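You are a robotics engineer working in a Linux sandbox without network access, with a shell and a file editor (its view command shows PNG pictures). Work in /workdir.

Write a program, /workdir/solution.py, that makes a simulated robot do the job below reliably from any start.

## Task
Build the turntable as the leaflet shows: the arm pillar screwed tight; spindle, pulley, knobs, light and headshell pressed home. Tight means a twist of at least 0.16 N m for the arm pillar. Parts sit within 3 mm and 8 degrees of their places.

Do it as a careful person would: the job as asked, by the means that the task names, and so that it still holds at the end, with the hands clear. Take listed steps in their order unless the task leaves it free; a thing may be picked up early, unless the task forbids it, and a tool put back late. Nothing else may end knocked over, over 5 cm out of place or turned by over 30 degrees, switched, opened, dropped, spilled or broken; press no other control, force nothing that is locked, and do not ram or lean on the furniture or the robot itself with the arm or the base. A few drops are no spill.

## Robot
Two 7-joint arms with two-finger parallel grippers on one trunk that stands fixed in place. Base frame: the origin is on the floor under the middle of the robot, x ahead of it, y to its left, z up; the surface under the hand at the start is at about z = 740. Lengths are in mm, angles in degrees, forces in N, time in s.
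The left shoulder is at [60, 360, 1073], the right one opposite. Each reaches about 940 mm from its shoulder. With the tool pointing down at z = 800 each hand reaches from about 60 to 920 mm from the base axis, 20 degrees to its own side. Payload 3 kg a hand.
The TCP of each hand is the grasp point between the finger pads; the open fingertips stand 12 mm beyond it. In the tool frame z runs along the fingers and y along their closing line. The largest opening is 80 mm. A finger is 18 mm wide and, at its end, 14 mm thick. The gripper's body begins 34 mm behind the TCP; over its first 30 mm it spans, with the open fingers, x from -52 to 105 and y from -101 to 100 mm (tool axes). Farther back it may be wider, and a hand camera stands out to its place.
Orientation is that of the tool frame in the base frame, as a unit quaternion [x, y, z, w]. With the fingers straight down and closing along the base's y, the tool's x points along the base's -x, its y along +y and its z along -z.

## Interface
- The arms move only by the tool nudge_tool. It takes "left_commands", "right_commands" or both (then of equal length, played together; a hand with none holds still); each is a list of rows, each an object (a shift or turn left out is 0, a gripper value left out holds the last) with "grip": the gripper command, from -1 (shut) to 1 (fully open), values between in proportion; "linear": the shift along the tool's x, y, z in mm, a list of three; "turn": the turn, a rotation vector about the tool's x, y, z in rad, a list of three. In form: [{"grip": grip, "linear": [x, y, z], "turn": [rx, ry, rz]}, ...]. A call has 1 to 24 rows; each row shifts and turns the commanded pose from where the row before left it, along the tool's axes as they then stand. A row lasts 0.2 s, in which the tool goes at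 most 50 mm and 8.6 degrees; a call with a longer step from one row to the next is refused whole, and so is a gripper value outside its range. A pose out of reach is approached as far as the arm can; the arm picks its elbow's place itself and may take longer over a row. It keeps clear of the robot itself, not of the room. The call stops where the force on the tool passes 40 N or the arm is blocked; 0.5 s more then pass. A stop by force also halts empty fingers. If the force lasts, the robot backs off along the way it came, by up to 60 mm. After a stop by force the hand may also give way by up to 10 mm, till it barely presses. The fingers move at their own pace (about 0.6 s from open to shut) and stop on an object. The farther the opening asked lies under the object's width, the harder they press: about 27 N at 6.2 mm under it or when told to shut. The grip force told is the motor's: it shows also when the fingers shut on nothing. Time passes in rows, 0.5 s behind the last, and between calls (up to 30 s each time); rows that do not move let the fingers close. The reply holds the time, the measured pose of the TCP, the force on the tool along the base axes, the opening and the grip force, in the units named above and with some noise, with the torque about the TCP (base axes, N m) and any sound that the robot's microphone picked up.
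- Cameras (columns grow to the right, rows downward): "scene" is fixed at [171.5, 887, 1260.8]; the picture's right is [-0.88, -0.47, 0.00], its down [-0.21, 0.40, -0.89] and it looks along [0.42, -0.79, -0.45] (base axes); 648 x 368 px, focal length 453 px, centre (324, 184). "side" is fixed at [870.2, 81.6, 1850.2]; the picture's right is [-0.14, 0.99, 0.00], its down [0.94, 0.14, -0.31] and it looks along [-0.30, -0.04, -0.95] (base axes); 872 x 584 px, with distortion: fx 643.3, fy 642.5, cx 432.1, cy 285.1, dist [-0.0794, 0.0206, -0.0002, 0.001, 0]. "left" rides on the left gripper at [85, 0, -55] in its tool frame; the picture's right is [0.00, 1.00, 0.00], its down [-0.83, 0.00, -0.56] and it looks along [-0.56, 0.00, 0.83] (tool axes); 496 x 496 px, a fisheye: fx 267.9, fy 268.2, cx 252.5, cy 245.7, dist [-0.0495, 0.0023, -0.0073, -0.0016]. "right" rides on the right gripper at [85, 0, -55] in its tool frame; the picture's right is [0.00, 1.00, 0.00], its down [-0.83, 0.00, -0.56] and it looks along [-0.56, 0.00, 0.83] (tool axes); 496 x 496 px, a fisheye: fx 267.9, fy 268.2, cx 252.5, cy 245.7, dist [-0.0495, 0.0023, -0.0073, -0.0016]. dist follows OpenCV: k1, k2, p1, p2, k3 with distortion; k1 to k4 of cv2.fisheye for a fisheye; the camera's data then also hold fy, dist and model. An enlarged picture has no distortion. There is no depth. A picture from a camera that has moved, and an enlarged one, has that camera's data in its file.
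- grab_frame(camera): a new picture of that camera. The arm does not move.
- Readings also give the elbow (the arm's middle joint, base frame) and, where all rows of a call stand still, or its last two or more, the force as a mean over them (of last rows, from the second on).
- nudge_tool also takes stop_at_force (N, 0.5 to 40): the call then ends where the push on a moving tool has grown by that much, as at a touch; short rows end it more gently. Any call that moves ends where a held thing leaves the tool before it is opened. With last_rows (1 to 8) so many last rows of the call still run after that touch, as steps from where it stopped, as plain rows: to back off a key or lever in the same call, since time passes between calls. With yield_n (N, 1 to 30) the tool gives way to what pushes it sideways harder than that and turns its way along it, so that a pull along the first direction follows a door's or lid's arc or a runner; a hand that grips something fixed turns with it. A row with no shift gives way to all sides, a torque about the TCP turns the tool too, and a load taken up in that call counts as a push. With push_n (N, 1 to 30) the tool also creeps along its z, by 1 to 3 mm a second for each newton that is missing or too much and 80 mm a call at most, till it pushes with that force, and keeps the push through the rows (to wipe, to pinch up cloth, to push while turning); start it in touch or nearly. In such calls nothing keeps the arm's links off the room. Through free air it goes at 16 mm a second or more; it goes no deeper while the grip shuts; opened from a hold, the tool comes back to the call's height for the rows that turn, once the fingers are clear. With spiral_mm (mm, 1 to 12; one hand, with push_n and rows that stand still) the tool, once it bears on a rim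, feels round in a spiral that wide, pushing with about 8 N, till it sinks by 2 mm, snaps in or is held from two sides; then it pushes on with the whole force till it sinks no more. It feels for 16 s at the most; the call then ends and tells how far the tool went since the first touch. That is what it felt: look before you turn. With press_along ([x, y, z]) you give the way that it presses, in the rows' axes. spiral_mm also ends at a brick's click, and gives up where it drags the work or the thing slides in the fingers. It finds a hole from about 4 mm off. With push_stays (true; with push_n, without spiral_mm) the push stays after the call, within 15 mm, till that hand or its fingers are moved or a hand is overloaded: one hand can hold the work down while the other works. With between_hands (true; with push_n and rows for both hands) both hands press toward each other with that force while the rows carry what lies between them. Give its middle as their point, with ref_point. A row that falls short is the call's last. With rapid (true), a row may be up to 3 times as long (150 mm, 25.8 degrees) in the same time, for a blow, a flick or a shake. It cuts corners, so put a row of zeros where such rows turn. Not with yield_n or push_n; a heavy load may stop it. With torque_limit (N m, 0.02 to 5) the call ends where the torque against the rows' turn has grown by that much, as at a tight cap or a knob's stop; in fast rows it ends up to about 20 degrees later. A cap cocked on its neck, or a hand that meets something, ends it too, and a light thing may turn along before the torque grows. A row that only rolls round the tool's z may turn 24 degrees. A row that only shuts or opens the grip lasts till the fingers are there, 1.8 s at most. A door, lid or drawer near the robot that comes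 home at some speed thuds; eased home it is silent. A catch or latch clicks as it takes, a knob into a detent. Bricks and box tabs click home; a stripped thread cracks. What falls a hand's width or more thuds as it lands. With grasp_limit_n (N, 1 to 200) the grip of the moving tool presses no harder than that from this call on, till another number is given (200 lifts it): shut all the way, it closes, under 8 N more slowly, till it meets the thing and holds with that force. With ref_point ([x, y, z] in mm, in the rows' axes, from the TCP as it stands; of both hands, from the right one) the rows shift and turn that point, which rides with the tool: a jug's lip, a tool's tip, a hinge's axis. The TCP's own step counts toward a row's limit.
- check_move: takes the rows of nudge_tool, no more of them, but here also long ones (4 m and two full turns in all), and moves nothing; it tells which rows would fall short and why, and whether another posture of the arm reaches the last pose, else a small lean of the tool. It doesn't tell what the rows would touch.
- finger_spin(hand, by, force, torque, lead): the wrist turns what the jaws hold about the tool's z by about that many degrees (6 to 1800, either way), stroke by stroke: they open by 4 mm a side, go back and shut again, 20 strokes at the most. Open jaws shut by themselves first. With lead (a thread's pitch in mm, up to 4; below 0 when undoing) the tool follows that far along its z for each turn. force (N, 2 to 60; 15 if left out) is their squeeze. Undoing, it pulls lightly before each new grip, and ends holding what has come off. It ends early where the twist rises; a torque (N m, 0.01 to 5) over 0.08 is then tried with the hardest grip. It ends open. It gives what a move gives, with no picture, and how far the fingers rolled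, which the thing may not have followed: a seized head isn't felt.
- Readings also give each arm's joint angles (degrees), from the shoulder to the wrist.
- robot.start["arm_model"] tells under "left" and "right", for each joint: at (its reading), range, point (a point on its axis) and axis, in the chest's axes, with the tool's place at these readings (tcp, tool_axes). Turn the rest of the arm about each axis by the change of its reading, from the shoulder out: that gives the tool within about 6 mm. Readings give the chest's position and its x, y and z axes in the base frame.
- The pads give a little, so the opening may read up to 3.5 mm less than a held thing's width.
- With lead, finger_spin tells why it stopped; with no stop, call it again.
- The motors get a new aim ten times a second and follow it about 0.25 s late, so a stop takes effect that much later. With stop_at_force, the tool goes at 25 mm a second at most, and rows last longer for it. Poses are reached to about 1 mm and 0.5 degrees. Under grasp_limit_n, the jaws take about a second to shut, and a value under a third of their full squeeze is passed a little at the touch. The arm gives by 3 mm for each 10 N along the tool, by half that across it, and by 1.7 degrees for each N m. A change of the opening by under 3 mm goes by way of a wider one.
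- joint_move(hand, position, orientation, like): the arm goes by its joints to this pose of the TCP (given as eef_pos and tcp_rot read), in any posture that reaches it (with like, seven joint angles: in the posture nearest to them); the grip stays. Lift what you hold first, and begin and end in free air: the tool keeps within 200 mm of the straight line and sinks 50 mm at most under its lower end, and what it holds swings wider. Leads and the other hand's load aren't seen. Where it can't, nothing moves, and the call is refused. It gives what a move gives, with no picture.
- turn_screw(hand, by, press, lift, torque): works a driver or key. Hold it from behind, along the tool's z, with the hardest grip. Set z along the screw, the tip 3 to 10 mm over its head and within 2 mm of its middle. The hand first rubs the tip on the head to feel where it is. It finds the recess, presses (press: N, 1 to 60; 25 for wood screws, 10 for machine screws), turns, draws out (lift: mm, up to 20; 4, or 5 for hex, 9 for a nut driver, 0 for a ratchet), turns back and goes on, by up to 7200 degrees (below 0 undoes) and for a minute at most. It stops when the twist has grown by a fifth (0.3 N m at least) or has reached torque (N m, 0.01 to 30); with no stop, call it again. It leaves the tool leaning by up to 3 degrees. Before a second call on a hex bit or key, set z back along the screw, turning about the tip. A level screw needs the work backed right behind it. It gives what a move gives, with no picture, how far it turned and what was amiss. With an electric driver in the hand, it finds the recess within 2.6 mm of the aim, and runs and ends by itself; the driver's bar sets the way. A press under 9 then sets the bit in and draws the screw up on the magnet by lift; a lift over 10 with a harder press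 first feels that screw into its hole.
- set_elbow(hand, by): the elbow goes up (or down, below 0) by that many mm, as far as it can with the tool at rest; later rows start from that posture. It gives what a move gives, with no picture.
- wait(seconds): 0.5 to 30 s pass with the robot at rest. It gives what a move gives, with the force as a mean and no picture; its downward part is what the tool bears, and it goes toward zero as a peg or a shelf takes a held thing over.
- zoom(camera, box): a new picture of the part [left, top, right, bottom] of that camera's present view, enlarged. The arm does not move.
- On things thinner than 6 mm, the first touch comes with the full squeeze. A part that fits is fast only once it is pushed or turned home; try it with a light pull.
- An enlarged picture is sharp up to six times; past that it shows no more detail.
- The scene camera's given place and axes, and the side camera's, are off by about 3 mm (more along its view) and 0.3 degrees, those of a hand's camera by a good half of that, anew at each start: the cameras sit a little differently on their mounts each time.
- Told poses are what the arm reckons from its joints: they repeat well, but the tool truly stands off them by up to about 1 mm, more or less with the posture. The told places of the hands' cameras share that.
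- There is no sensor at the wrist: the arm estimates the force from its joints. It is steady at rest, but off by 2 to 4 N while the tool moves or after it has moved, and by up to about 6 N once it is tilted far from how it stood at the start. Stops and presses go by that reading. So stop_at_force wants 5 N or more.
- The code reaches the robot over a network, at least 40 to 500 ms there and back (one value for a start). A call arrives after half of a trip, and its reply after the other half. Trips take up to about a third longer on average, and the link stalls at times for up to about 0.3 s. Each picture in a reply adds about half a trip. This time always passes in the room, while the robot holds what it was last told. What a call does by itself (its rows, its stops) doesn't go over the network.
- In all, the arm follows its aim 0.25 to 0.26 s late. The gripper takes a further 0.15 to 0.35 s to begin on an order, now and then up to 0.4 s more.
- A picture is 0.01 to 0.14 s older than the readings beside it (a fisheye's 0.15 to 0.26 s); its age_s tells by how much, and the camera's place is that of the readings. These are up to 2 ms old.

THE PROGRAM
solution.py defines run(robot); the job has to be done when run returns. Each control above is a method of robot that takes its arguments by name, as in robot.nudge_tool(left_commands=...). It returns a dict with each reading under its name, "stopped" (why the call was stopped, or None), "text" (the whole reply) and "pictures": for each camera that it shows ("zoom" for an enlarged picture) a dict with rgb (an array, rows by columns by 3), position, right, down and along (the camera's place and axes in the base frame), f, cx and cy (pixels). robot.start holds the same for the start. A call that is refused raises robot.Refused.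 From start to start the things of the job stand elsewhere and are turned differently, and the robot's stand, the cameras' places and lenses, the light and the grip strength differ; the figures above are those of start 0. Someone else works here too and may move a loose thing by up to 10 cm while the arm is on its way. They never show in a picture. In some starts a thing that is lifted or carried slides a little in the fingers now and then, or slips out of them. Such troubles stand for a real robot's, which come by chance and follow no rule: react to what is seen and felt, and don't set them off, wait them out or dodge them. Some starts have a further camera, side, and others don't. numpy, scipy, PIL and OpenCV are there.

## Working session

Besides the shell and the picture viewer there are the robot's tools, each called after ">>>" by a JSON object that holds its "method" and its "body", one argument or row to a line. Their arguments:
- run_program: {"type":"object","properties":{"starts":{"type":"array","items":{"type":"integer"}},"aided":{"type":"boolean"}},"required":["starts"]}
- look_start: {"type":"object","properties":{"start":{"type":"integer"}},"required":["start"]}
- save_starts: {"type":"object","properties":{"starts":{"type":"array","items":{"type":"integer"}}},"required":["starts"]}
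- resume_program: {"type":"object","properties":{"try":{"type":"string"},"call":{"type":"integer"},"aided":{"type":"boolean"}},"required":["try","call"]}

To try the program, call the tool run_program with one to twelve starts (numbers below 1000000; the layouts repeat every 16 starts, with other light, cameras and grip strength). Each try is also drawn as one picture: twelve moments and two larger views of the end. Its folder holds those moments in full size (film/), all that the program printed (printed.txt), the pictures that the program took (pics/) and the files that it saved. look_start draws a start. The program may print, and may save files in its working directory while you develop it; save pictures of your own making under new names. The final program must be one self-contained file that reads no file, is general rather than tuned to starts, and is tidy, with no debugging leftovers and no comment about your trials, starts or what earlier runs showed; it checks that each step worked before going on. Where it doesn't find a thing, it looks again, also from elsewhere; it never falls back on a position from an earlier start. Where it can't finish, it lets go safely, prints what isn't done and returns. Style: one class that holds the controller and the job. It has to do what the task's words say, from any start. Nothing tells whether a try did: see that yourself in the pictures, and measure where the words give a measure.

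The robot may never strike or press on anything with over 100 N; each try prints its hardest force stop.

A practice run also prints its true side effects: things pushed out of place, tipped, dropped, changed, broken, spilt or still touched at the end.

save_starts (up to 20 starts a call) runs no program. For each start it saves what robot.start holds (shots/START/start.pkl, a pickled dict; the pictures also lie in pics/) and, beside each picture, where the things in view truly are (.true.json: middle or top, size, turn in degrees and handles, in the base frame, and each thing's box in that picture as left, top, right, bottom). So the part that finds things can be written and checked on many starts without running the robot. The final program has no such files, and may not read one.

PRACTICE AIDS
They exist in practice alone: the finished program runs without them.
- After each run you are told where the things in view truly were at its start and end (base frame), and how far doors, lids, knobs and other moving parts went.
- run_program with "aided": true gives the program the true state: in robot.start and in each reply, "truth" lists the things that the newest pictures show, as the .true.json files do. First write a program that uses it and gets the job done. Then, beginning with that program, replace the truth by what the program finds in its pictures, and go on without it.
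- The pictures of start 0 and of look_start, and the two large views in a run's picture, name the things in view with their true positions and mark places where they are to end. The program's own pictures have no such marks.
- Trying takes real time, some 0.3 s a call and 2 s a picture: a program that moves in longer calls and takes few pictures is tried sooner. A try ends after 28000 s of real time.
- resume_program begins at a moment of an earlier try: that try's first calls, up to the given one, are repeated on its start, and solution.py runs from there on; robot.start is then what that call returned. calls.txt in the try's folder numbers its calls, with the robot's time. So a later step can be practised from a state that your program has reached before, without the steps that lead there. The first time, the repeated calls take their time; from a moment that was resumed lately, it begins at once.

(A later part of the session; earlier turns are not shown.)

```bash
cd /workdir && cat dev/p3_models.py; cat dev/p6_plan.py
```

```text
# ---------------------------------------------------------------- the kit (mm)

def peg(radius, height, at):
    return lathe([(radius, 0), (radius, height - 1), (radius - 1, height)], (*at, 0))


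PLINTH_HEIGHT, HOLDER_HEIGHT = 44.1, 20.0
PLINTH = [box((-140, 140), (-105, 105), (-PLINTH_HEIGHT, 0), 10),
          ring(5.28, (-40, 8, 0)), ring(3.28, (20, -89, 0)), box((94.7, 105.3), (-19.3, -14.7), (0, 0)),
          peg(2, 12, (-83.2, 33.2)), peg(3, 14.7, (-69, 58.3)), peg(3, 12.7, (-120, -79)),
          peg(3, 12.7, (62, -81)), peg(4, 11.8, (100, 58)),
          *(ring(2.6, (x, y, 1.2)) for x, y in ((-128, 93), (128, 93), (128, -93), (-85, -96)))]
HOLDER = [box((-55, 55), (-100, 100), (-HOLDER_HEIGHT, 0), 4), ring(3.7, (-30, -70, 0)), ring(5.75, (-30, 70, 0))]
LEAFLET_SLOPE = pose((0, 0, 5), turn("x", 60))
LEAFLET = moved([box((-212, 212), (0, 301), (0, 0))], LEAFLET_SLOPE)
LEAFLET_BOARD = moved([box((-212, 212), (0, 301), (-5, -1))], LEAFLET_SLOPE)
KNOB = [lathe([(9.37, 0), (9.43, 12.9), (9.37, 16.5), (7.89, 18)]), ring(3.3, (0, 0, 0))]


def part(shape, seat, entry, grasp, width, fit="loose", way=(0, 0, -1), turns=None, spins=(90,), rises=(0, 3), span=0):
    """One part of the kit.

    seat: its place on the plinth. entry, way: how far and in which direction it slides to get there.
    grasp, width: where the pads hold it and how far apart. fit: loose, press or screw.
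    A loose part that goes on sideways slides on its mount without a stop.
    turns: the turns about its upright axis that look alike; None for a round part.
    spins, rises: from which sides and how much higher it can be held. span: its width above the grasp, if greater.
    """
    cloud, way = skin(shape, 3.0), np.array(way, float)
    lead = cloud[cloud @ way > (cloud @ way).max() - 0.1]
    return Data(shape=shape, seat=pose(seat), entry=entry, way=way, grasp=np.array(grasp, float), width=width,
                fit=fit, turns=turns, spins=spins, rises=rises, opening=max(width, span) + 10, cloud=cloud,
                mouth=seat + (lead.min(0) + lead.max(0)) / 2 - entry * way, spacing=len(cloud) ** 0.5 / 25,
                sideways=not way[2], slides=not way[2] and fit == "loose")


PARTS = {
    "motor pulley": part([lathe([(8.03, 0), (8.03, 11.6), (8.03, 13.8), (7.05, 14.8)]), ring(2.3, (0, 0, 0))],
                         (-83.2, 33.2, 0), 12, (0, 0, 13.5), 16, "press"),
    "idler wheel": part([lathe([(8.38, 0), (8.38, 3.8), (19.65, 3.8), (19.65, 10.6), (18.68, 11.67), (8.38, 11.67),
                                (8.38, 15)]), ring(3.25, (0, 0, 15.25))], (-69, 58.3, 0), 14.7, (0, 0, 13.5), 39),
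    "spindle": part([lathe([(4, 0), (5, 1), (5, 16), (11, 16), (11, 27.8), (3.6, 27.8), (3.6, 70.5), (2.05, 72)])],
                    (-40, 8, -16), 16, (0, 0, 43), 7.5, "press", rises=(0, 8, 16)),
    "stylus light": part([lathe([(2.2, 0), (3, 0.8), (3, 11), (7, 11), (7, 41.3), (7, 47.4), (7, 49.8), (5.8, 51)])],
                         (20, -89, -11), 11, (0, 0, 34), 14, "press", rises=(0, 10)),
    "pitch knob": part(KNOB, (62, -81, 0), 12.7, (0, 0, 14.5), 18.7, "press"),
    "volume knob": part(KNOB, (-120, -79, 0), 12.7, (0, 0, 14.5), 18.7, "press"),
    "arm pillar": part([lathe([(14.7, 0), (14.83, 15.5), (9, 15.7), (9, 33.7), (4, 34), (4, 50.5), (2.5, 52)]),
                        ring(4.2, (0, 0, 0))], (100, 58, 0), 11.8, (0, 0, 20), 29.7, "screw"),
    "arm rest": part([box((-5, 5), (-2, 2), (0, 12)), box((-9, 9), (-7, 7), (12, 26), 1.2),
                      box((-3.9, 3.9), (-3.9, 3.9), (26, 52.2)), box((-8.4, 8.4), (-4.8, 4.8), (52.2, 56.2)),
                      box((-8.4, -4.5), (-4.8, 4.8), (56.2, 65.3)), box((4.5, 8.4), (-4.8, 4.8), (56.2, 65.3))],
                     (100, -17, -12), 12, (0, 0, 41), 8, turns=(0, 180), spins=(90, 0), span=17),
    "platter": part([lathe([(82.5, 0), (82.5, 22.4), (79.9, 22.4), (79.9, 24.2), (18.5, 24.2), (18.5, 40)]),
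                     ring(71.3, (0, 0, 24.2)), ring(45.6, (0, 0, 24.2)), ring(4.3, (0, 0, 40))],
                    (-40, 8, 3), 53, (0, 0, 37.5), 37),
    "record weight": part([lathe([(22.8, 0), (22.64, 6), (15.75, 6), (15.75, 20), (13.8, 22)]), ring(4, (0, 0, 0))],
                          (-40, 8, 43), 13, (0, 0, 19.5), 31.4),
    "tonearm": part([lathe([(12, 0), (12, 18.7), (12, 23), (9, 26)]),
                     lathe([(6.4, -105), (6.4, -94.2), (6.4, -91), (4, -91), (4, 43), (3, 44)], (0, 0, 14), "y")],
                    (100, 58, 34), 18, (0, 0, 15), 24, turns=(0,), spins=(90, -90)),
    "headshell": part([box((-7.6, 7.6), (-19.5, 8.4), (0, 5.8), 1.3), box((-7.6, 7.6), (-19, 6.4), (5.8, 15.4)),
                       box((-8.8, 8.8), (-23.4, 8.5), (15.4, 18.5), 1),
                       lathe([(5.9, 6.7), (5.9, 14.5), (2.9, 14.5), (2.9, 22.5), (2.1, 23.3)], (0, 0, 14.9), "y"),
                       ring(1.7, (-5.45, -7.4, 19.6)), ring(1.7, (5.45, -7.4, 19.6))],
                      (100, -61.5, 33.1), 9, (0, -5, 15.5), 18, "press", (0, 1, 0), (0,), (90, -90)),
    "counterweight": part([box((-11, 11), (-8.8, 8.8), (0, 22), 3, "y"),
                           ring(4.3, (0, -8.8, 11), "y"), ring(4.3, (0, 8.8, 11), "y")],
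                          (100, 86, 37), 25, (0, 0, 14), 22, "loose", (0, -1, 0), (0, 180)),
}
SHAPES = {"plinth": PLINTH, "holder": HOLDER, "leaflet": LEAFLET, **{n: p.shape for n, p in PARTS.items()}}
CLOUDS = {"plinth": skin(PLINTH, 6), "holder": skin(HOLDER, 6), "leaflet": skin(LEAFLET, 8),
          **{n: p.cloud for n, p in PARTS.items()}}
LEAFLET_STAND = np.vstack([CLOUDS["leaflet"], [(x, y, z) for x in (-212, 212) for y in range(0, 200, 8)
                                               for z in range(0, min(5 + 7 * y // 4, 266), 8)]])
WALL = np.array(list(itertools.product([0], range(-700, 900, 12), range(740, 1200, 12))))
IN_HOLDER = {"arm rest": pose((-30, 0, -12)), "tonearm": pose((30, 39.5, 0))}
SLENDER = ("spindle", "stylus light", "arm rest")
HOLLOW = ("motor pulley", "pitch knob", "volume knob")
LEVEL_FACES = {"plinth": 0.0, "holder": 0.0, "platter": 24.2}

# Typical log brightness, redness and blueness.
GOLD, STEEL, BLACK, WHITE = (4.2, 0.29, -0.79), (4.55, 0.11, -0.2), (3.7, 0.06, -0.08), (4.9, 0.07, -0.1)
COLOURS = {"plinth": (4.4, -0.47, -0.03), "holder": (4.55, 0.2, -0.33), "leaflet": (4.65, 0.04, -0.09),
           "motor pulley": GOLD, "idler wheel": (4.25, 0.62, -0.2), "spindle": STEEL, "stylus light": STEEL,
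           "pitch knob": (4.2, 0.9, -0.2), "volume knob": WHITE, "arm pillar": BLACK, "arm rest": BLACK,
           "platter": (4.18, 0.06, -0.06), "record weight": GOLD, "tonearm": STEEL, "headshell": (4.55, 0.53, -0.56),
           "counterweight": (4.4, 0.05, -0.08)}
COLOUR_SPREAD, HAND_SHADOW = (0.5, 0.2, 0.3), (0.4, 0, 0)
ARM_REST_EDGES = 0.7  # The other edges of the arm rest are black on black.
CERTAIN, LIKELY = 0.4, 0.27


def bounds(name, where):
    """The middle of a thing at a pose and the radius of a ball round it."""
    low, high = CLOUDS[name].min(0), CLOUDS[name].max(0)
    return apply(where, (low + high) / 2), norm(high - low) / 2


def toppled(where):
    return lean_of(where) > 35


def lying(where):
    """Whether a part at a pose is neither upright nor upside down."""
    return toppled(where) and lean_of(where) < 160


def look_alikes(name, where):
    """The poses of a part that look the same as one, as far as a hand can make use of them."""
    if lying(where):
        return [where]
    return where @ np.array([upright(0, 0, 0, angle) for angle in PARTS[name].turns or range(0, 360, 8)])


def laid(name, rotation):
    """The pose at which a part so turned has its middle over the origin and its lowest point at its height."""
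    x, y, _ = rotation @ bounds(name, np.eye(4))[0]
    return pose((-x, -y, -(CLOUDS[name] @ rotation[2]).min()), rotation)


@functools.cache
def resting_poses(name):
    """The poses in which a part stays put on a level face, the upright one first."""
    part, rotations = PARTS[name], [np.eye(3)]
    grid = np.random.default_rng(0).uniform(part.cloud.min(0), part.cloud.max(0), (40000, 3))
    centre = grid[np.any([inside(solid, grid, 0) for solid in part.shape], axis=0)].mean(0)
    for axis in "xy" if part.turns else "y":
        turned = [turn(axis, angle) for angle in range(360)]
        heights = np.array([((centre - part.cloud) @ rotation[2]).max() for rotation in turned])
        steady = (heights == minimum_filter1d(heights, 25, mode="wrap")) & (heights < 2.4 * heights.min())
        rotations += [turned[angle] for angle in np.flatnonzero(steady) if (part.turns or angle <= 180)
                      and all(turned[angle][2] @ other[2] < 0.998 for other in rotations)]
    return [laid(name, rotation) for rotation in rotations]


# ---------------------------------------------------------------- the hands (mm, tool frame)

TABLE, OVERHEAD, CLEAR = 740.0, 1035.0, 45.0
SLIDING = (0.2, 0.2, 3.0, 0.3, 3.0, 0.3)
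STIFFNESS, TWIST = 2.5, 0.26
SIDES, OTHER = {"left": 1, "right": -1}, {"left": "right", "right": "left"}
PARKING = {hand: hand_pose((380, 540 * side, OVERHEAD), 0) for hand, side in SIDES.items()}
TABLE_AREA = np.array([(200, -640), (1130, 760)])
SURVEY = {"left": np.array([(380, 400), (380, 130), (630, 130), (880, 130), (880, 400), (880, 700), (630, 400)]),
          "right": np.array([(380, -360), (380, -130), (630, -130), (880, -130), (880, -360), (630, -360)])}
CAMERA_AT = np.array([85.0, 0.0, -55.0])
CAMERA_ALONG = unit(np.array([-85.0, 0.0, 125.0]))
CAMERA_AXES = np.array([(0, 1, 0), np.cross(CAMERA_ALONG, (0, 1, 0)), CAMERA_ALONG])
PALM = box((-24, 32), (-101, 101), (-110, -34))
HOUSING = [PALM, box((-53, -24), (-16, 16), (-110, -44)), box((32, 106), (-17, 17), (-110, -49)),
           box((-62, 62), (-62, 62), (-290, -110))]
HOUSING_CORNERS = skin(HOUSING, 999)
FINGERTIPS = np.array([(x, y, 12) for x in (-9, 9) for y in (-25, 25)])


def fingers(opening):
    """The blocks that make up both fingers at an opening."""
    return [box(xs, sorted(side * (opening / 2 + np.array(ys))), zs) for side in (-1, 1) for xs, ys, zs in (
        ((-9, 9), (0, 14.5), (-6, 12)), ((-10, 10), (8, 21), (-17, -6)), ((-11, 11), (0, 27), (-34, -26)),
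        ((-11, 11), (14, 27), (-26, -17)))]


def pad_edges(opening):
    """The sharp edges of both pads as the hand's own camera sees them."""
    lines = []
    for side in (-1, 1):
        inner, joint, outer = side * (opening / 2 + np.array([0.5, 8.24, 9.34]))
        across = sorted((inner, outer))
        lines += [box((8.72, 8.72), (outer, outer), (-6, 7.5)), box((-8.72, 8.72), (joint, joint), (-6, -6)),
                  box((-8.72, -8.72), across, (-6, -6)), box((8.72, 8.72), across, (8.89, 8.89))]
    return lines


def hand_clearance(tool, opening, cloud):
    """The least distances from a cloud of points to the housing and to the fingers of a hand."""
    local = apply(inv(tool), cloud)
    local = local[(np.abs(local[:, :2]) < 130).all(1) & (local[:, 2] < 30)]
    by_fingers = (np.abs(local[:, :2]) < (30, 90)).all(1) & (local[:, 2] < 10.5)
    return clearance(HOUSING, local), clearance(fingers(opening), local[by_fingers])


def letting_go(name, grasp):
    """The opening at which a hand comes clear of a part."""
    return max(PARTS[name].opening, grasp.width + 10)


@functools.cache
def grasps(name, steepest):
    """The ways to hold an upright part, the plainest first.

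    hold is the hand's pose in the part's frame. A squat round part may also be taken with the hand to one side
    of it (take) and opened wider, so that the closing fingers draw it away from what stands beside it.
    """
    part, found = PARTS[name], []
    room = 0 if part.turns or name in SLENDER else min(18, 40 - part.opening / 2)
    manners = {(0, 14, 0), (0, 0, 2)} | {(aside, 2 * room, 2 + 0.7 * room) for aside in (room, -room)}
    for tilt, spin, rise, short in itertools.product(range(-steepest, steepest + 1, 5), part.spins, part.rises, (0, 5)):
        dip = (12 - short) * math.cos(math.radians(tilt)) + 9 * math.sin(math.radians(abs(tilt))) - 12
        hold = hand_pose(part.grasp + UP * (rise + max(dip, 0)), spin, tilt) @ pose((0, 0, -short))
        if (abs(tilt) >= 30 or not short) and clearance(HOUSING, apply(inv(hold), part.cloud)) > 1.5:
            found += [Data(hold=hold, take=hold @ pose((0, aside, 0)), width=part.width, opening=part.opening + wider,
                           firm=True, cost=(tilt / 10) ** 2 + abs(tilt) / 5 + rise / 3 + short + cost)
                      for aside, wider, cost in sorted(manners)]
    return sorted(found, key=lambda grasp: grasp.cost)


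def level_axes(where):
    """The directions of a pose's axes, either way, that lie about level."""
    return [sign * where[:3, axis] for axis in range(3) for sign in (1, -1) if abs(where[2, axis]) < 0.3]


def low_grasps(name, where, firm):
    """The ways to hold a part as it lies, with the fingertips clear of the ground, the firmest first.

    Firm ones have the pads square on the part; the others, from any side, only serve to shift it.
    """
    step = max(3.0, bounds(name, where)[1] / 14)
    points, found = apply(where, skin(PARTS[name].shape, step / 3)), []
    middle, floor = points.mean(0), points[:, 2].min()
    lifts = np.arange(0, (0.55 if firm else 0.75) * np.ptp(points[:, 2]), 1.5 * step)
    headings = [math.degrees(math.atan2(-x, y)) for x, y, _ in level_axes(where)]
    for heading in headings if firm else sum(headings[:1]) + np.arange(0, 360, 10):
        ahead = turn("z", heading)[:, 0]
        span = (points - middle) @ ahead
        for tilt, along, lift in itertools.product(range(-55, 31, 5 if firm else 11),
                                                   np.arange(span.min(), span.max(), step * (1 if firm else 2)), lifts):
            tool = hand_pose(middle + along * ahead, heading, tilt)
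            tool[2, 3] += floor + 1.5 + lift - apply(tool, FINGERTIPS)[:, 2].min()
            local = apply(inv(tool), points)
            off_pad = np.maximum(np.abs(local[:, 0]), np.abs(local[:, 2] - 3))
            between, beside = local[off_pad < 7.5], local[off_pad < 10.5, 1]
            if not len(between) or not np.ptp(beside) - (0.4 if firm else 4) < np.ptp(between[:, 1]) < 66:
                continue
            low, high = between[:, 1].min(), between[:, 1].max()
            touch = min(norm(np.ptp(between[np.abs(between[:, 1] - y) < 0.25], axis=0)) for y in (low, high))
            tool, local = tool @ pose((0, (low + high) / 2, 0)), local - (0, (low + high) / 2, 0)
            if ((touch > 3.5 or not firm) and clearance(HOUSING, local[::5]) > 2
                    and clearance(fingers(high - low)[1::4], local) > 1):
                hold, room = inv(where) @ tool, min(35 - (high - low) / 2, 20)
                cost = 40 / np.clip(touch, 3, 12) + abs(along) / 10 + abs(tilt) / 20
                manners = [(0, 14, 0), (0, 8, 10), (room, 8 + 2 * room, 20), (-room, 8 + 2 * room, 20)]
                found += [Data(hold=hold, take=hold @ pose((0, aside, 0)), width=high - low, opening=high - low + wider,
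                               firm=firm, cost=cost + more) for aside, wider, more in manners[:1 if firm else 4]]
    return sorted(found, key=lambda grasp: grasp.cost)

    # ------------------------------------------------------------ planning

    def pose_cost(self, hand, tool, opening, cloud):
        """How awkward a pose is; infinite where it is out of reach or the hand would touch something."""
        if apply(tool, HOUSING_CORNERS)[:, 2].min() < TABLE + 5 or apply(tool, FINGERTIPS)[:, 2].min() < TABLE - 2:
            return math.inf
        stretch, wrist = self.stretch(hand, tool), self.wrist_turn(hand, tool)
        slant = 180 - lean_of(tool)
        crowded = norm((tool - PARKING[OTHER[hand]])[:2, 3]) < 300
        if not 235 < stretch < 716 or abs(wrist) > 158 or slant > 66 or crowded:
            return math.inf
        housing, tips = hand_clearance(tool, opening, cloud)
        if housing < 3.5 or tips < 1.0:
            return math.inf
        failures = sum(distance < 120 and angle < 20 for distance, angle in (gap(tool, a) for a in self.awkward))
        return ((wrist / 110) ** 4 + 0.3 * ((wrist - 30) / 90) ** 2 + (max(stretch - 670, 280 - stretch, 0) / 20) ** 2
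                + (14 / min(housing, 25)) ** 2 + (4 / min(tips, 15)) ** 2 + (slant / 40) ** 4 + 5 * failures)

    def surroundings(self, name, where):
        """A cloud of points over all that a hand might touch while it holds a part at a pose."""
        cloud = np.vstack([self.cloud(name), self.leaflet_cloud()])
        return cloud[norm(cloud - where[:3, 3], axis=1) < 380]

    def rough_grasps(self, name):
        """The best rough grasps for which there is room round a part as it lies."""
        start, cloud = self.place[name], self.surroundings(name, self.place[name])
        usable = (grasp for grasp in low_grasps(name, start, False)
                  if any(self.pose_cost(hand, start @ grasp.take, grasp.opening, cloud) < math.inf for hand in SIDES))
        return list(itertools.islice(usable, 600))

    def plan(self, name, start, goals, holds):
        """The handiest way to bring a part to one of some poses with one grasp; it costs infinity if there is none."""
        starts, best = look_alikes(name, start), Data(cost=math.inf)
        at_start, at_goal = self.surroundings(name, start), self.surroundings(name, goals[0])
        part, lead_in = PARTS[name], [0 * UP]
        if part.sideways and self.near_seat(name, goals[0]):
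            lead_in.append(35 * UP - (part.entry + 5) * self.place["plinth"][:3, :3] @ part.way)

        def put_cost(goal):
            return max(self.pose_cost(hand, shifted(goal, offset) @ grasp.hold, letting_go(name, grasp), at_goal)
                       for offset in lead_in)

        for grasp, hand in itertools.product(holds, SIDES):
            if grasp.cost < best.cost:
                take, source = min(((self.pose_cost(hand, p @ grasp.take, grasp.opening, at_start), p)
                                    for p in starts), key=itemgetter(0))
                if grasp.cost + take < best.cost:
                    put, target = min(((put_cost(p), p) for p in goals), key=itemgetter(0))
                    if grasp.cost + take + put < best.cost:
                        best = Data(hand=hand, grasp=grasp, source=source, target=target, cost=grasp.cost + take + put)
        return best

    def free_spots(self, name):
        """Free places on the table at which a part can be put down to be taken anew, the handiest first."""
        front = [(self.table_front + 130, y) for y in (-220, 220)]
        table = cv2.convexHull(np.array(self.table_points + front, np.float32))
        others = KDTree(np.vstack([self.cloud(name), self.leaflet_cloud()])[:, :2])
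        spots = np.array([spot for spot in itertools.product(range(380, 800, 20), range(-400, 520, 20))
                          if cv2.pointPolygonTest(table, spot, True) >= -20])
        room = others.query(spots)[0] - bounds(name, np.eye(4))[1]
        merit = np.minimum(room, 110) - norm(spots - (560, 0), axis=1) / 10
        chosen = []
        for spot in spots[np.argsort(-merit)][room[np.argsort(-merit)] > 15]:
            if all(norm(spot - other) > 70 for other in chosen):
                chosen.append(spot)
        return [upright(*spot, TABLE) for spot in chosen[:8]]

    def next_leg(self, name):
        """The plan that takes a part to its seat, or else to a place from which it can go on; and which of the two."""
        part, start = PARTS[name], self.place[name]
        seats = look_alikes(name, self.place["plinth"] @ part.seat)
        if toppled(start):
            return self.righting_leg(name, seats)
        best, final = self.plan(name, start, seats, grasps(name, 0 if part.fit == "screw" else 60)), True
        if best.cost > (60 if name in SLENDER else 20) and not self.near_seat(name, start):
            least = best.cost - 8
            yaws = range(0, 360 // len(part.turns), 45) if part.turns else (0,)
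            spots = [spun(spot, yaw) for spot in self.free_spots(name) for yaw in yaws]
            onward = [(self.plan(name, spot, seats, grasps(name, 0)).cost, spot) for spot in spots]
            for rough in (False, True):
                if not rough or least == math.inf:
                    holds = self.rough_grasps(name) if rough else grasps(name, 60)
                    for cost, spot in sorted(onward, key=itemgetter(0))[:6]:
                        leg = self.plan(name, start, look_alikes(name, spot), holds) if cost < least else best
                        if leg.cost + cost < least:
                            best, least, final = leg, leg.cost + cost, False
        return best, final

    def tipping_leg(self, name, start, holds, seats, spots):
        """The plan that swings a toppled part up: a slender one straight into its seat, any other on the table."""
        slender = name in SLENDER
        best, final = self.plan(name, start, seats, holds if slender else []), True
        for spot, swing, axis in itertools.product(spots, (90,) if slender else (80, 70), level_axes(start)):
            tipped = laid(name, Rotation.from_rotvec(axis * swing, degrees=True).as_matrix() @ start[:3, :3])
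            if best.cost > 25 + 35 * slender and lean_of(tipped) < lean_of(start) - 50:
                leg = self.plan(name, start, [spun(spot, yaw) @ tipped for yaw in range(0, 360, 20)],
                                [grasp for grasp in holds if abs((start @ grasp.hold)[:3, 1] @ axis) > 0.9])
                if leg.cost + 30 * slender < best.cost:
                    best, final = leg, False
        return best, final

    def righting_leg(self, name, seats):
        """Tip a toppled part up; where it lies badly for that, first lay it on a free spot."""
        start, spots = self.place[name], self.free_spots(name)
        holds = low_grasps(name, start, True)
        best, final = self.tipping_leg(name, start, holds, seats, spots[:2])
        if best.cost > 40:
            any_holds = sorted(holds + self.rough_grasps(name), key=lambda grasp: grasp.cost)
            foot = math.degrees(math.atan2(-start[1, 2], -start[0, 2]))
            for spot, yaw in itertools.product(spots, (0, 180, 90, -90)):
                relay = spot @ laid(name, turn("z", yaw - foot) @ start[:3, :3])
                leg = self.plan(name, start, [relay], any_holds)
                if leg.cost < math.inf and self.tipping_leg(name, relay, holds, seats, [spot])[0].cost < best.cost - 15:
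                    return leg, False
        return best, final

    def resting_place(self):
        """Where the held part can best be set down again."""
        held, cloud = self.held, np.vstack([self.cloud(), self.leaflet_cloud()])
        turned = laid(held.name, held.source[:3, :3])
        spots = [spun(spot, yaw) @ turned for spot in self.free_spots(held.name) for yaw in range(0, 360, 30)]
        return min([held.source] + spots, key=lambda spot: 3 * (spot is not held.source)
                   + self.pose_cost(held.hand, self.tool_for(spot), held.opening, cloud))

    def near_seat(self, name, where):
        """Whether a part at a pose is already on its way into its seat."""
        part = PARTS[name]
        off = apply(inv(self.place["plinth"]), where[:3, 3]) - part.seat[:3, 3]
        return -part.entry + 2 < off @ part.way < 9 and norm(np.cross(off, part.way)) < 3.5

    def standpoints(self, point, distance):
        """A hand and two poses from which its camera sees a point from different sides."""
        cloud, options = np.vstack([self.cloud(), self.leaflet_cloud()]), []
        blinds = self.solids() + [solid for where in self.leaflets for solid in moved(LEAFLET_BOARD, where)]
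        for hand, yaw, tilt, far in itertools.product(SIDES, range(0, 360, 20), (-20, 0, 15), (0, 50)):
            tool = hand_pose(point, yaw, tilt) @ pose(-CAMERA_AT - (distance + far) * CAMERA_ALONG)
            covered = hidden(point[None] + UP * 3, apply(tool, CAMERA_AT), blinds)[0]
            cost = self.pose_cost(hand, tool @ pose((0, 0, 15)), 80, cloud) + 20 * covered + abs(tilt) / 10 + far / 10
            options.append((cost, hand, yaw, tool))
        cost, hand, yaw, first = min(options, key=itemgetter(0))
        if cost == math.inf:
            raise Setback("a spot cannot be looked at")
        others = [(cost + 10 * (abs(wrap(way - yaw)) < 70), tool) for cost, side, way, tool in options if side == hand]
        return hand, [first, min(others, key=itemgetter(0))[1]]

    def safe_height(self, hand, poses):
        """The height of the TCP at which a hand and its load pass over all but the leaflets along some poses."""
        cloud, height = self.cloud(), TABLE
        aside = KDTree([p[:2, 3] for p in poses]).query(cloud[:, :2])[0]
        for points in (np.vstack([self.load(hand), (0, 55, 15), (0, -55, 15)]), HOUSING_CORNERS):
            width = min(norm(points, axis=1).max(), 125) + 20
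            drop = max(-(points @ p[2, :3]).min() for p in poses)
            height = max(height, cloud[aside < width, 2].max(initial=TABLE) + drop + 18)
        return height

    def way_over(self, hand, goal):
        """A route that rises, crosses over everything and comes down to a pose.

        It bends toward the robot where it would meet a leaflet or go out of reach.
        """
        start, leaflets, load = self.tool(hand), self.leaflet_cloud(), self.load(hand)[::7]
        tree, farthest = KDTree(leaflets), max(self.stretch(hand, start), self.stretch(hand, goal), 712) + 3
        for front in (math.inf, 720, 640, 560, 480, 400):
            corners = [start, *(shifted(p, (front - p[0, 3], 0, 0)) for p in (start, goal) if p[0, 3] > front), goal]
            height = max(self.safe_height(hand, self.path(hand, corners[1:], 20)), start[2, 3], goal[2, 3])
            route = [shifted(p, UP * (height - p[2, 3])) for p in corners]
            poses = self.path(hand, route, 20)
            room = [min(*hand_clearance(p, self.opening(hand), leaflets), tree.query(apply(p, load))[0].min(initial=99))
                    for p in poses]
            if min(room) >= min(room[0], room[-1], 15) - 1 and max(self.stretch(hand, p) for p in poses) < farthest:
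                return route + [goal]
        height = max(OVERHEAD + load[:, 2].max(initial=0), start[2, 3], goal[2, 3])
        return [shifted(p, UP * (height - p[2, 3])) for p in (start, goal)] + [goal]

    def travel(self, hand, goal):
        self.move(hand, *self.way_over(hand, goal), pace=20 if self.holds(hand) else 45)

    def park(self, hand):
        """Take a hand out of the way. An empty arm that is stuck or has its elbow out goes there by its joints."""
        goal = PARKING[hand]
        try:
            if max(gap(self.tool(hand), goal)) > 20:
                self.travel(hand, goal)
        except Setback:
            self.slide(hand, UP * max(OVERHEAD - self.tool(hand)[2, 3], 0), pace=20, stop_at_force=15)
            if self.holds(hand) or self.tool(hand)[2, 3] < OVERHEAD - 20:
                raise
        if not self.holds(hand) and (self.askew(hand) or max(gap(self.tool(hand), goal)) > 20):
            self.call("joint_move", hand=hand, position=goal[:3, 3].tolist(), like=list(self.posture[hand]),
                      orientation=Rotation.from_matrix(goal[:3, :3]).as_quat().tolist())

    def make_ready(self, hand):
        """Give a hand room to work."""
        self.park(OTHER[hand])
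        if self.askew(hand) and not self.holds(hand):
            self.park(hand)

    def viewpoint(self, hand, above, point):
        """A pose near `above` from which the held part and the fingers hide least of what lies round a point."""
        marks = apply(self.place["plinth"], skin(self.assembly()[1:], 2.5))
        marks = np.vstack([marks[norm(marks - point, axis=1) < 9], point])
        blinds = fingers(self.opening(hand)) + moved(SHAPES[self.held.name], self.held.pose)
        heading, options = turn("z", hand_angles(above)[0]), []
        cloud = np.vstack([self.cloud(), self.leaflet_cloud()])
        for offset in itertools.product((0, 30, 60, 120), (0, -28, 28), (0, 30)):
            tool = shifted(above, heading @ offset)
            if not any(offset) or (self.pose_cost(hand, tool, 0, cloud) < math.inf
                                   and KDTree(cloud).query(apply(tool, self.load(hand)[::7]))[0].min() > 10):
                lost = hidden(marks, apply(tool, CAMERA_AT), moved(blinds, tool)).mean()
                options.append((lost + norm(offset) / 300, tool))
        return min(options, key=itemgetter(0))[1]
```

```bash
cd /workdir && ls runs | tail -30; ls runs/031_start335; cat runs/031_start335/printed.txt; sed -n 120,200p runs/031_start335/calls.txt | cut -c1-200; cat dev/o12.py; cat dev/o17.py
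```

```text
025_start19
025_start20
025_start44
026_start21
026_start22
026_start25
026_start26
026_start32
026_start60
027_start26
028_start113
028_start119
028_start120
028_start123
028_start125
029_start126
029_start127
029_start134
029_start140
029_start147
030_start208
030_start210
030_start212
030_start213
030_start220
031_start322
031_start325
031_start329
031_start330
031_start335
calls.txt
film
film.png
pics
printed.txt
solution.py
Setback: the idler wheel does not sit in its seat.
Setback: the idler wheel is not to be seen.
Setback: the idler wheel is not to be seen.
Setback: the idler wheel is not to be seen.
Setback: the idler wheel is not to be seen.
Setback: the idler wheel is not to be seen.
Not fitted: idler wheel, spindle, stylus light, pitch knob, volume knob, arm pillar, arm rest, platter, record weight, tonearm, headshell, counterweight.
120 185.2 s nudge_tool
121 186.5 s nudge_tool
122 187.9 s nudge_tool
123 189.2 s nudge_tool
124 190.5 s nudge_tool
125 191.9 s nudge_tool
126 198.3 s nudge_tool
127 199.6 s nudge_tool
128 201.0 s nudge_tool
129 202.3 s nudge_tool
130 203.6 s nudge_tool
131 205.0 s nudge_tool
132 206.1 s nudge_tool
133 208.2 s nudge_tool
134 208.5 s zoom
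135 210.1 s nudge_tool
136 211.6 s nudge_tool
137 213.0 s nudge_tool
138 214.3 s nudge_tool
139 215.7 s nudge_tool
140 217.0 s nudge_tool
141 218.3 s nudge_tool
142 219.6 s nudge_tool
143 220.9 s nudge_tool
144 222.3 s nudge_tool
145 223.6 s nudge_tool
146 224.9 s nudge_tool
147 226.3 s nudge_tool
148 227.6 s nudge_tool
149 228.9 s nudge_tool
150 230.2 s nudge_tool
151 231.6 s nudge_tool
152 232.9 s nudge_tool
153 234.4 s nudge_tool
154 236.7 s nudge_tool
155 238.1 s nudge_tool
156 239.6 s nudge_tool
157 239.8 s zoom
158 245.1 s nudge_tool
159 245.3 s zoom
160 245.6 s zoom
161 248.9 s nudge_tool
162 250.2 s nudge_tool
163 250.4 s zoom
164 250.8 s zoom
165 253.6 s nudge_tool
166 253.9 s zoom
167 254.2 s zoom
168 256.8 s nudge_tool
169 257.1 s zoom
170 257.4 s zoom
171 260.7 s nudge_tool
172 260.9 s zoom
173 261.2 s zoom
174 264.5 s nudge_tool
175 264.9 s zoom
176 265.2 s zoom
177 268.5 s nudge_tool
178 268.7 s zoom
179 269.1 s zoom
180 272.5 s nudge_tool
181 273.8 s nudge_tool
182 276.4 s nudge_tool
183 276.6 s zoom
184 277.0 s zoom
185 280.0 s nudge_tool
186 280.2 s zoom
187 280.6 s zoom
188 283.7 s nudge_tool
189 283.9 s zoom
190 284.3 s zoom
191 287.0 s nudge_tool
192 287.2 s zoom
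193 287.5 s zoom
194 290.6 s nudge_tool
195 290.8 s zoom
196 291.2 s zoom
197 293.8 s nudge_tool
198 294.1 s zoom
199 294.4 s zoom
200 325.4 s nudge_tool
from o10 import *
def calib(run, n):
    view = load(run, n); view.screens = []
    best = None
    for op in (39.6, 40, 40.4):
        pads = pad_edges(op)
        seen = search([view], pads, [view.tool], 4.5, 0.5, np.arange(-5, 5.1, 0.5))
        seen, share = refine([view], pads, seen, (3, 3, 3, 0.01, 0.01, 0.01), prior=view.tool)
        e = -apply(inv(view.tool), seen[:3, 3])
        if best is None or share > best[0]: best = (share, e, op)
    return best
def cal_load(run, n, e):
    v = load(run, n); v.eye = apply(v.tool, CAMERA_AT + e); return v
if __name__ == '__main__':
    run = '029_start140'
    for n in (3, 8): print(n, calib(run, n))
    e = calib(run, 8)[1]; b = builder(); sh = SHAPES['headshell']
    for a, c in ((892, 894), (958, 960), (1038, 1040), (1114, 1116)):
        views = [cal_load(run, n, e) for n in (a, c)]
        p = np.array([460, -276.])
        sc, w = b.seek('headshell', views, p - 15, p + 15, 3)[0]
        print(a, round(sc, 2), w[:3, 3].round(1), round(yaw_of(w)))
        for v in views:
            s2 = search([v], sh, [spun(w, a) for a in range(-8, 9, 2)], 5, .5)
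            w2, sh2 = refine([v], sh, s2, (3, 3, .15, .2, .2, 3), spacing=1.5, window=1.5)
            print('    alone', w2[:3, 3].round(1), round(yaw_of(w2), 1), round(sh2, 2), hand_angles(v.tool).round(0))
exec(open('/workdir/dev/o13.py').read().split("\nif __name__=='__main__'")[0])
def extra():
    for run,name,hand,p,place,pairs in (('030_start210','spindle',1,(748,-127.),{'plinth':upright(552,80,784.1,174),'holder':upright(671,-175,760,-101)},((169,171),(253,255),(338,340),(349,351))),
        ('030_start213','record weight',1,(325,-90.),{'plinth':upright(624,92,784.1,16),'holder':upright(620,-120,760,-90)},((600,602),))):
        ns=sorted(int(os.path.basename(f).split('_')[0]) for f in glob.glob(f'/workdir/runs/{run}/pics/*zoom.png'))[:2]
        cal=[o12.calib(run,n) for n in ns]
        for pr in pairs:
            best=None
            b=fake(0); b.place=dict(place); b.table_front=250
            yield f'{run}:{pr[0]}',b,[[o12.cal_load(run,n,c[1]) for n in pr] for c in cal],name,np.array(p)
if __name__=='__main__':
    ims=[]
    for tag,b,both,name,p in extra():
        for h,vs in enumerate(both):
            found=b.seek(name,vs,p-15,p+15,3); sc,w=found[0] if found else (0,None)
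            w0=upright(*p,740); s=search(vs,SHAPES[name],[w0],5,1,np.arange(0,9,1.)); sc2,w2=b.judge(vs,name,SHAPES[name],s,resting=False)
            print(tag,h,[(round(float(s),2),r1(x[:3,3]),round(lean_of(x))) for s,x in found[:3]],'| free',round(sc2,2),r1(w2[:3,3]),round(lean_of(w2),1),'share',round(refine(vs,SHAPES[name],w2,(1,1,1,1,1,1),window=1.5,spacing=1.5,screens=b.solids(name))[1],2),r1(colour_of(vs,w2,CLOUDS[name],[]),2),COLOURS[name])
            if h==1 and tag[-3:] in('169','600'): ims+=[overlay(v,SHAPES[name],w2,f'{sc2:.2f}',b.solids(name)) for v in vs]
    tile(ims,2,600,'/tmp/m.png')
```

```bash
cd /workdir && cat dev/o13.py | head -60; cat dev/o10.py; ls runs/031_start335/pics | grep zoom | head -60 | tr '\n' ' '; cat runs/031_start335/pics/157_zoom.json; cat dev/p2_vis.py
```

```text
import sys; sys.argv=sys.argv[:1]
exec(open('/workdir/dev/o9.py').read().split("if __name__")[0])
import re as _re, json
sys.path.insert(0,'/workdir/dev')
import o12
def cases(which=None):
    for f in sorted(glob.glob('/workdir/runs/*/seek*[0-9].pkl')):
        run,s,n=map(int,_re.search(r'runs/(\d+)_start(\d+)/seek(\d+)',f).groups())
        v,name,*_=pickle.load(open(f,'rb'))
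        if isinstance(v,list) and (which is None or name in which): yield (f'{run}:{s}:{n}',*loadseek(run,s,n))
    if which is None or 'headshell' in which:
        e=o12.calib('029_start140',8)[1]
        for a,c in ((892,894),(958,960),(1038,1040),(1114,1116),(897,899),(903,905),(968,970),(1065,1067)):
            b=fake(0); b.place={'plinth':upright(615,73,784.1,-7),'holder':upright(584,-159,760,-109)}; b.table_front=200
            vs=[o12.cal_load('029_start140',n,e) for n in (a,c)]
            p=np.array({897:(560,-163.),903:(590,-174.),968:(500,-150.),1065:(684,-129.)}.get(a,(460,-276.)))
            yield f'29:140:{a}',b,vs,'headshell',p-15,p+15,{'centre':[459,-276,750],'tilt':90,'yaw':-78}
if __name__=='__main__':
    ims=[]; good=[]
    for tag,b,vs,name,low,high,raw in cases(['headshell']):
        found=b.seek(name,vs,low,high,3); sc,w=found[0] if found else (0,None)
        here=raw is None or norm(np.array(raw['centre'][:2])-(low+high)/2)<30
        print(tag,round(sc,2),w is not None and (r1(bounds(name,w)[0]),round(lean_of(w)),round(yaw_of(w))),here and raw and (raw['centre'],raw['tilt'],raw['yaw']))
        if here and w is not None: ims+=[overlay(vs[0],SHAPES[name],w,f'{tag} {sc:.2f}')[100:400,100:400],overlay(vs[1],SHAPES[name],None)[100:400,100:400]]
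    tile(ims,6,260,'/tmp/m.png')
import sys, json, math, numpy as np, cv2
sys.path.insert(0, '/workdir')
from solution import *
import solution as S
def load(run, n):
    f = f'/workdir/runs/{run}/pics/{n:03d}_zoom'; j = json.load(open(f + '.json'))
    axes = np.array([j['right'], j['down'], j['along']])
    R = Rotation.from_matrix(axes.T @ CAMERA_AXES).as_matrix(); tool = pose(np.array(j['position']) - R @ CAMERA_AT, R)
    return Data(rgb=cv2.imread(f + '.png')[..., ::-1].copy(), eye=np.array(j['position']), axes=axes, focal=j['f'], centre=np.array([j['cx'], j['cy']]), tensor=None, tool=tool, screens=moved(fingers(80) + [PALM], tool))
def builder():
    b = TurntableBuilder.__new__(TurntableBuilder); b.place = {'plinth': upright(615, 73, 784.1, -7)}; b.leaflets = []; b.table_front = 200; b.fitted = []; b.held = None
    return b
if __name__ == '__main__':
    b = builder()
    for a, c in ((892, 894), (958, 960), (1038, 1040), (1114, 1116)):
        views = [load('029_start140', n) for n in (a, c)]
        p = np.array([460, -276.])
        found = b.seek('headshell', views, p - 15, p + 15, 3)
        sc, w = found[0]
        w2, share = refine(views, SHAPES['headshell'], w, (4, 4, .3, .1, .1, 5), window=1.5, spacing=1.5)
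        print(a, [(round(s, 2), round(lean_of(x)), round(yaw_of(x))) for s, x in found[:4]], 'share', round(share, 2), 'colour', colour_of(views, w, CLOUDS['headshell'], []).round(2), 'table', np.median(shades(views[0].rgb).reshape(-1, 3), 0).round(2), COLOURS['headshell'])
003_zoom.json 003_zoom.png 008_zoom.json 008_zoom.png 013_zoom.json 013_zoom.png 014_zoom.json 014_zoom.png 017_zoom.json 017_zoom.png 018_zoom.json 018_zoom.png 020_zoom.json 020_zoom.png 021_zoom.json 021_zoom.png 024_zoom.json 024_zoom.png 025_zoom.json 025_zoom.png 027_zoom.json 027_zoom.png 028_zoom.json 028_zoom.png 032_zoom.json 032_zoom.png 033_zoom.json 033_zoom.png 036_zoom.json 036_zoom.png 037_zoom.json 037_zoom.png 042_zoom.json 042_zoom.png 043_zoom.json 043_zoom.png 046_zoom.json 046_zoom.png 047_zoom.json 047_zoom.png 050_zoom.json 050_zoom.png 052_zoom.json 052_zoom.png 054_zoom.json 054_zoom.png 055_zoom.json 055_zoom.png 058_zoom.json 058_zoom.png 059_zoom.json 059_zoom.png 061_zoom.json 061_zoom.png 062_zoom.json 062_zoom.png 068_zoom.json 068_zoom.png 071_zoom.json 071_zoom.png {"position": [621.1, 143.9, 898.1], "right": [0.7472, 0.6647, -0.0067], "down": [0.5473, -0.6094, 0.5737], "along": [0.3772, -0.4322, -0.8191], "f": 827.4, "cx": 246.1, "cy": 176.8, "age_s": 0.226}
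# ---------------------------------------------------------------- fitting shapes to pictures

def project(view, points):
    """Pixels of base-frame points in an enlarged picture; points behind the camera land far outside."""
    local = (points - view.eye) @ view.axes.T
    depth = np.maximum(local[..., 2:], 1e-3)
    return view.focal * local[..., :2] / depth + view.centre


def in_picture(view, pixels, border=3):
    return ((pixels >= border) & (pixels < np.array(view.rgb.shape[1::-1]) - border)).all(-1)


def sample(image, pixels):
    """Interpolated values of an image at a two-dimensional array of pixels."""
    grid = np.clip(pixels, -9, 9999).astype(np.float32)
    return cv2.remap(image, grid[..., 0], grid[..., 1], cv2.INTER_LINEAR)


def shades(rgb):
    """Log brightness, redness and blueness, which a colour cast or a shadow only shifts."""
    log = np.log(rgb.astype(np.float32) + 10)
    return np.dstack([log.mean(2), log[..., 0] - log[..., 1], log[..., 2] - log[..., 1]])


def edge_tensor(view):
    """The colour structure tensor of a picture, in units of the picture's own grain."""
    if view.tensor is None:
        image = cv2.GaussianBlur(shades(view.rgb) * np.float32([1, 1.2, 1.2]), (0, 0), 1.2)
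        gx, gy = cv2.Sobel(image, -1, 1, 0, scale=0.125), cv2.Sobel(image, -1, 0, 1, scale=0.125)
        tensor = np.dstack([(gx * gx).sum(2), (gx * gy).sum(2), (gy * gy).sum(2)])
        grain = np.sqrt(np.percentile(tensor[..., 0] + tensor[..., 2], 40))
        view.tensor = tensor / np.float32(np.clip(2.5 * grain, 0.006, 0.02)) ** 2
    return view.tensor


def edge_field(view, blur):
    """Edge directions as doubled angles with lengths up to 1, spread over some pixels."""
    xx, xy, yy = np.moveaxis(edge_tensor(view), 2, 0)
    field = np.dstack([xx - yy, 2 * xy]) / (xx + yy + 2)[..., None]
    return cv2.GaussianBlur(field, (0, 0), blur) * np.float32(math.hypot(1, blur / 1.6))


def outline(view, shape, where, spacing, screens=()):
    """The visible edge points of a placed shape and their tangents, in the shape's own frame."""
    back = inv(where)
    eye = apply(back, view.eye)
    points, tangents = (np.vstack(part) for part in zip(*(solid_edges(s, eye, spacing) for s in shape)))
    keep = in_picture(view, project(view, apply(where, points)))
    points, tangents = points[keep], tangents[keep]
    keep = ~hidden(points, eye, shape + moved(view.screens + list(screens), back))
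    return points[keep], tangents[keep]


def edge_normals(view, points, tangents):
    """The pixels of edge points and the edge's unit normal at each."""
    pixels = project(view, points)
    along = unit(project(view, points + 0.1 * tangents) - pixels)
    return pixels, np.stack([-along[..., 1], along[..., 0]], -1)


def search(views, shape, guesses, reach, step, rises=(0,), spacing=1.5, screens=()):
    """The pose, on a grid of shifts from some guesses, whose outline meets most edges."""
    span = np.arange(-reach, reach + step / 2, step)
    offsets = np.array(list(itertools.product(span, span, rises)))
    best_score, best = -1.0, guesses[0]
    fields = [edge_field(v, max(1.0, 0.5 * step * v.focal / norm(v.eye - best[:3, 3]))) for v in views]
    for where in guesses:
        score, count = np.zeros(len(offsets)), 0
        for view, field in zip(views, fields):
            points, tangents = outline(view, shape, where, spacing, screens)
            if len(points):
                points = apply(where, points)
                nx, ny = edge_normals(view, points, tangents @ where[:3, :3].T)[1].T
                found = sample(field, project(view, points + offsets[:, None]))
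                score += found[..., 0] @ (nx * nx - ny * ny) + found[..., 1] @ (2 * nx * ny)
                count += len(points)
        if count and score.max() / count > best_score:
            best_score, best = score.max() / count, shifted(where, offsets[score.argmax()])
    return best


def nearest_edges(view, pixels, normals, window):
    """For each outline point: the offset to the likeliest edge along its normal, and its strength."""
    steps = np.arange(-2.5 * window - 1, 2.5 * window + 1.1, 0.5)
    xx, xy, yy = np.moveaxis(sample(edge_tensor(view), pixels[:, None] + steps[:, None] * normals[:, None]), 2, 0)
    nx, ny = normals[:, :1], normals[:, 1:]
    across = np.maximum(xx * nx * nx + 2 * xy * nx * ny + yy * ny * ny, 0)
    response = np.sqrt(across)
    excess = np.maximum(response - 1.5 * np.sqrt(np.maximum(xx + yy - across, 0)), 0)
    strength = (excess ** 2 / (excess ** 2 + 1))[:, 1:-1]
    before, here, after = response[:, :-2], response[:, 1:-1], response[:, 2:]
    merit = strength * ((here >= before) & (here > after)) * np.exp(-0.5 * (steps[1:-1] / window) ** 2)
    pick = np.arange(len(pixels)), merit.argmax(1)
    bend = np.minimum(before[pick] - 2 * here[pick] + after[pick], -1e-6)
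    offset = steps[1:-1][pick[1]] + np.clip(0.25 * (before[pick] - after[pick]) / bend, -0.25, 0.25)
    return offset, strength[pick] * (merit[pick] > 0)


def refine(views, shape, start, spread, prior=None, axes=None, window=1.0, spacing=1.0, screens=()):
    """Fit a shape to the edges in some pictures; returns its pose and the share of its outline that was met.

    spread holds the expected distance from the prior pose along and about the given axes (mm, degrees).
    Each picture may also be off a little as a whole, as the arm's reckoning is.
    """
    prior = start if prior is None else prior
    axes = np.eye(3) if axes is None else axes
    stiffness = np.r_[1 / np.array(spread[:3]), 1 / np.radians(spread[3:]), np.full(2 * len(views), 1 / 0.15)] ** 2
    where, slack, share = start.copy(), np.zeros((len(views), 2)), 0.0
    for round_ in range(9):
        if round_ % 4 == 0:
            outlines = [outline(view, shape, where, spacing, screens) for view in views]
        away = np.r_[(where[:3, 3] - prior[:3, 3]) @ axes,
                     Rotation.from_matrix(where[:3, :3] @ prior[:3, :3].T).as_rotvec() @ axes, slack.ravel()]
        matrix, pull, met, count = np.diag(stiffness), -stiffness * away, 0.0, 0
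        for index, (view, (points, tangents)) in enumerate(zip(views, outlines)):
            if len(points) < 8:
                continue
            points = apply(where, points)
            pixels, normals = edge_normals(view, points, tangents @ where[:3, :3].T)
            scale = view.focal / ((points - view.eye) @ view.axes[2])
            width = max(1.2, max(0.2, window * 0.65 ** round_) * np.median(scale))
            offset, strength = nearest_edges(view, pixels + slack[index] * scale[:, None], normals, width)
            weight = strength / (1 + (offset / (0.6 * width)) ** 2) ** 2 * 30 / len(points) / 0.1 ** 2
            tilt = (normals * (pixels - view.centre)).sum(1, keepdims=True) / view.focal
            outward = normals @ view.axes[:2] - tilt * view.axes[2]
            rows = np.zeros((len(points), len(stiffness)))
            rows[:, :3], rows[:, 3:6] = outward @ axes, np.cross(points - where[:3, 3], outward) @ axes
            rows[:, 6 + 2 * index:8 + 2 * index] = normals
            matrix += rows.T @ (rows * weight[:, None])
            pull += rows.T @ (weight * offset / scale)
            met, count = met + (strength * (np.abs(offset) < 1.3 * width)).sum(), count + len(points)
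        step = np.linalg.solve(matrix, pull)
        where = pose(where[:3, 3] + axes @ step[:3],
                     Rotation.from_rotvec(axes @ step[3:6]).as_matrix() @ where[:3, :3])
        slack += step[6:].reshape(-1, 2)
        share = met / max(count, 20)
    return where, share
```

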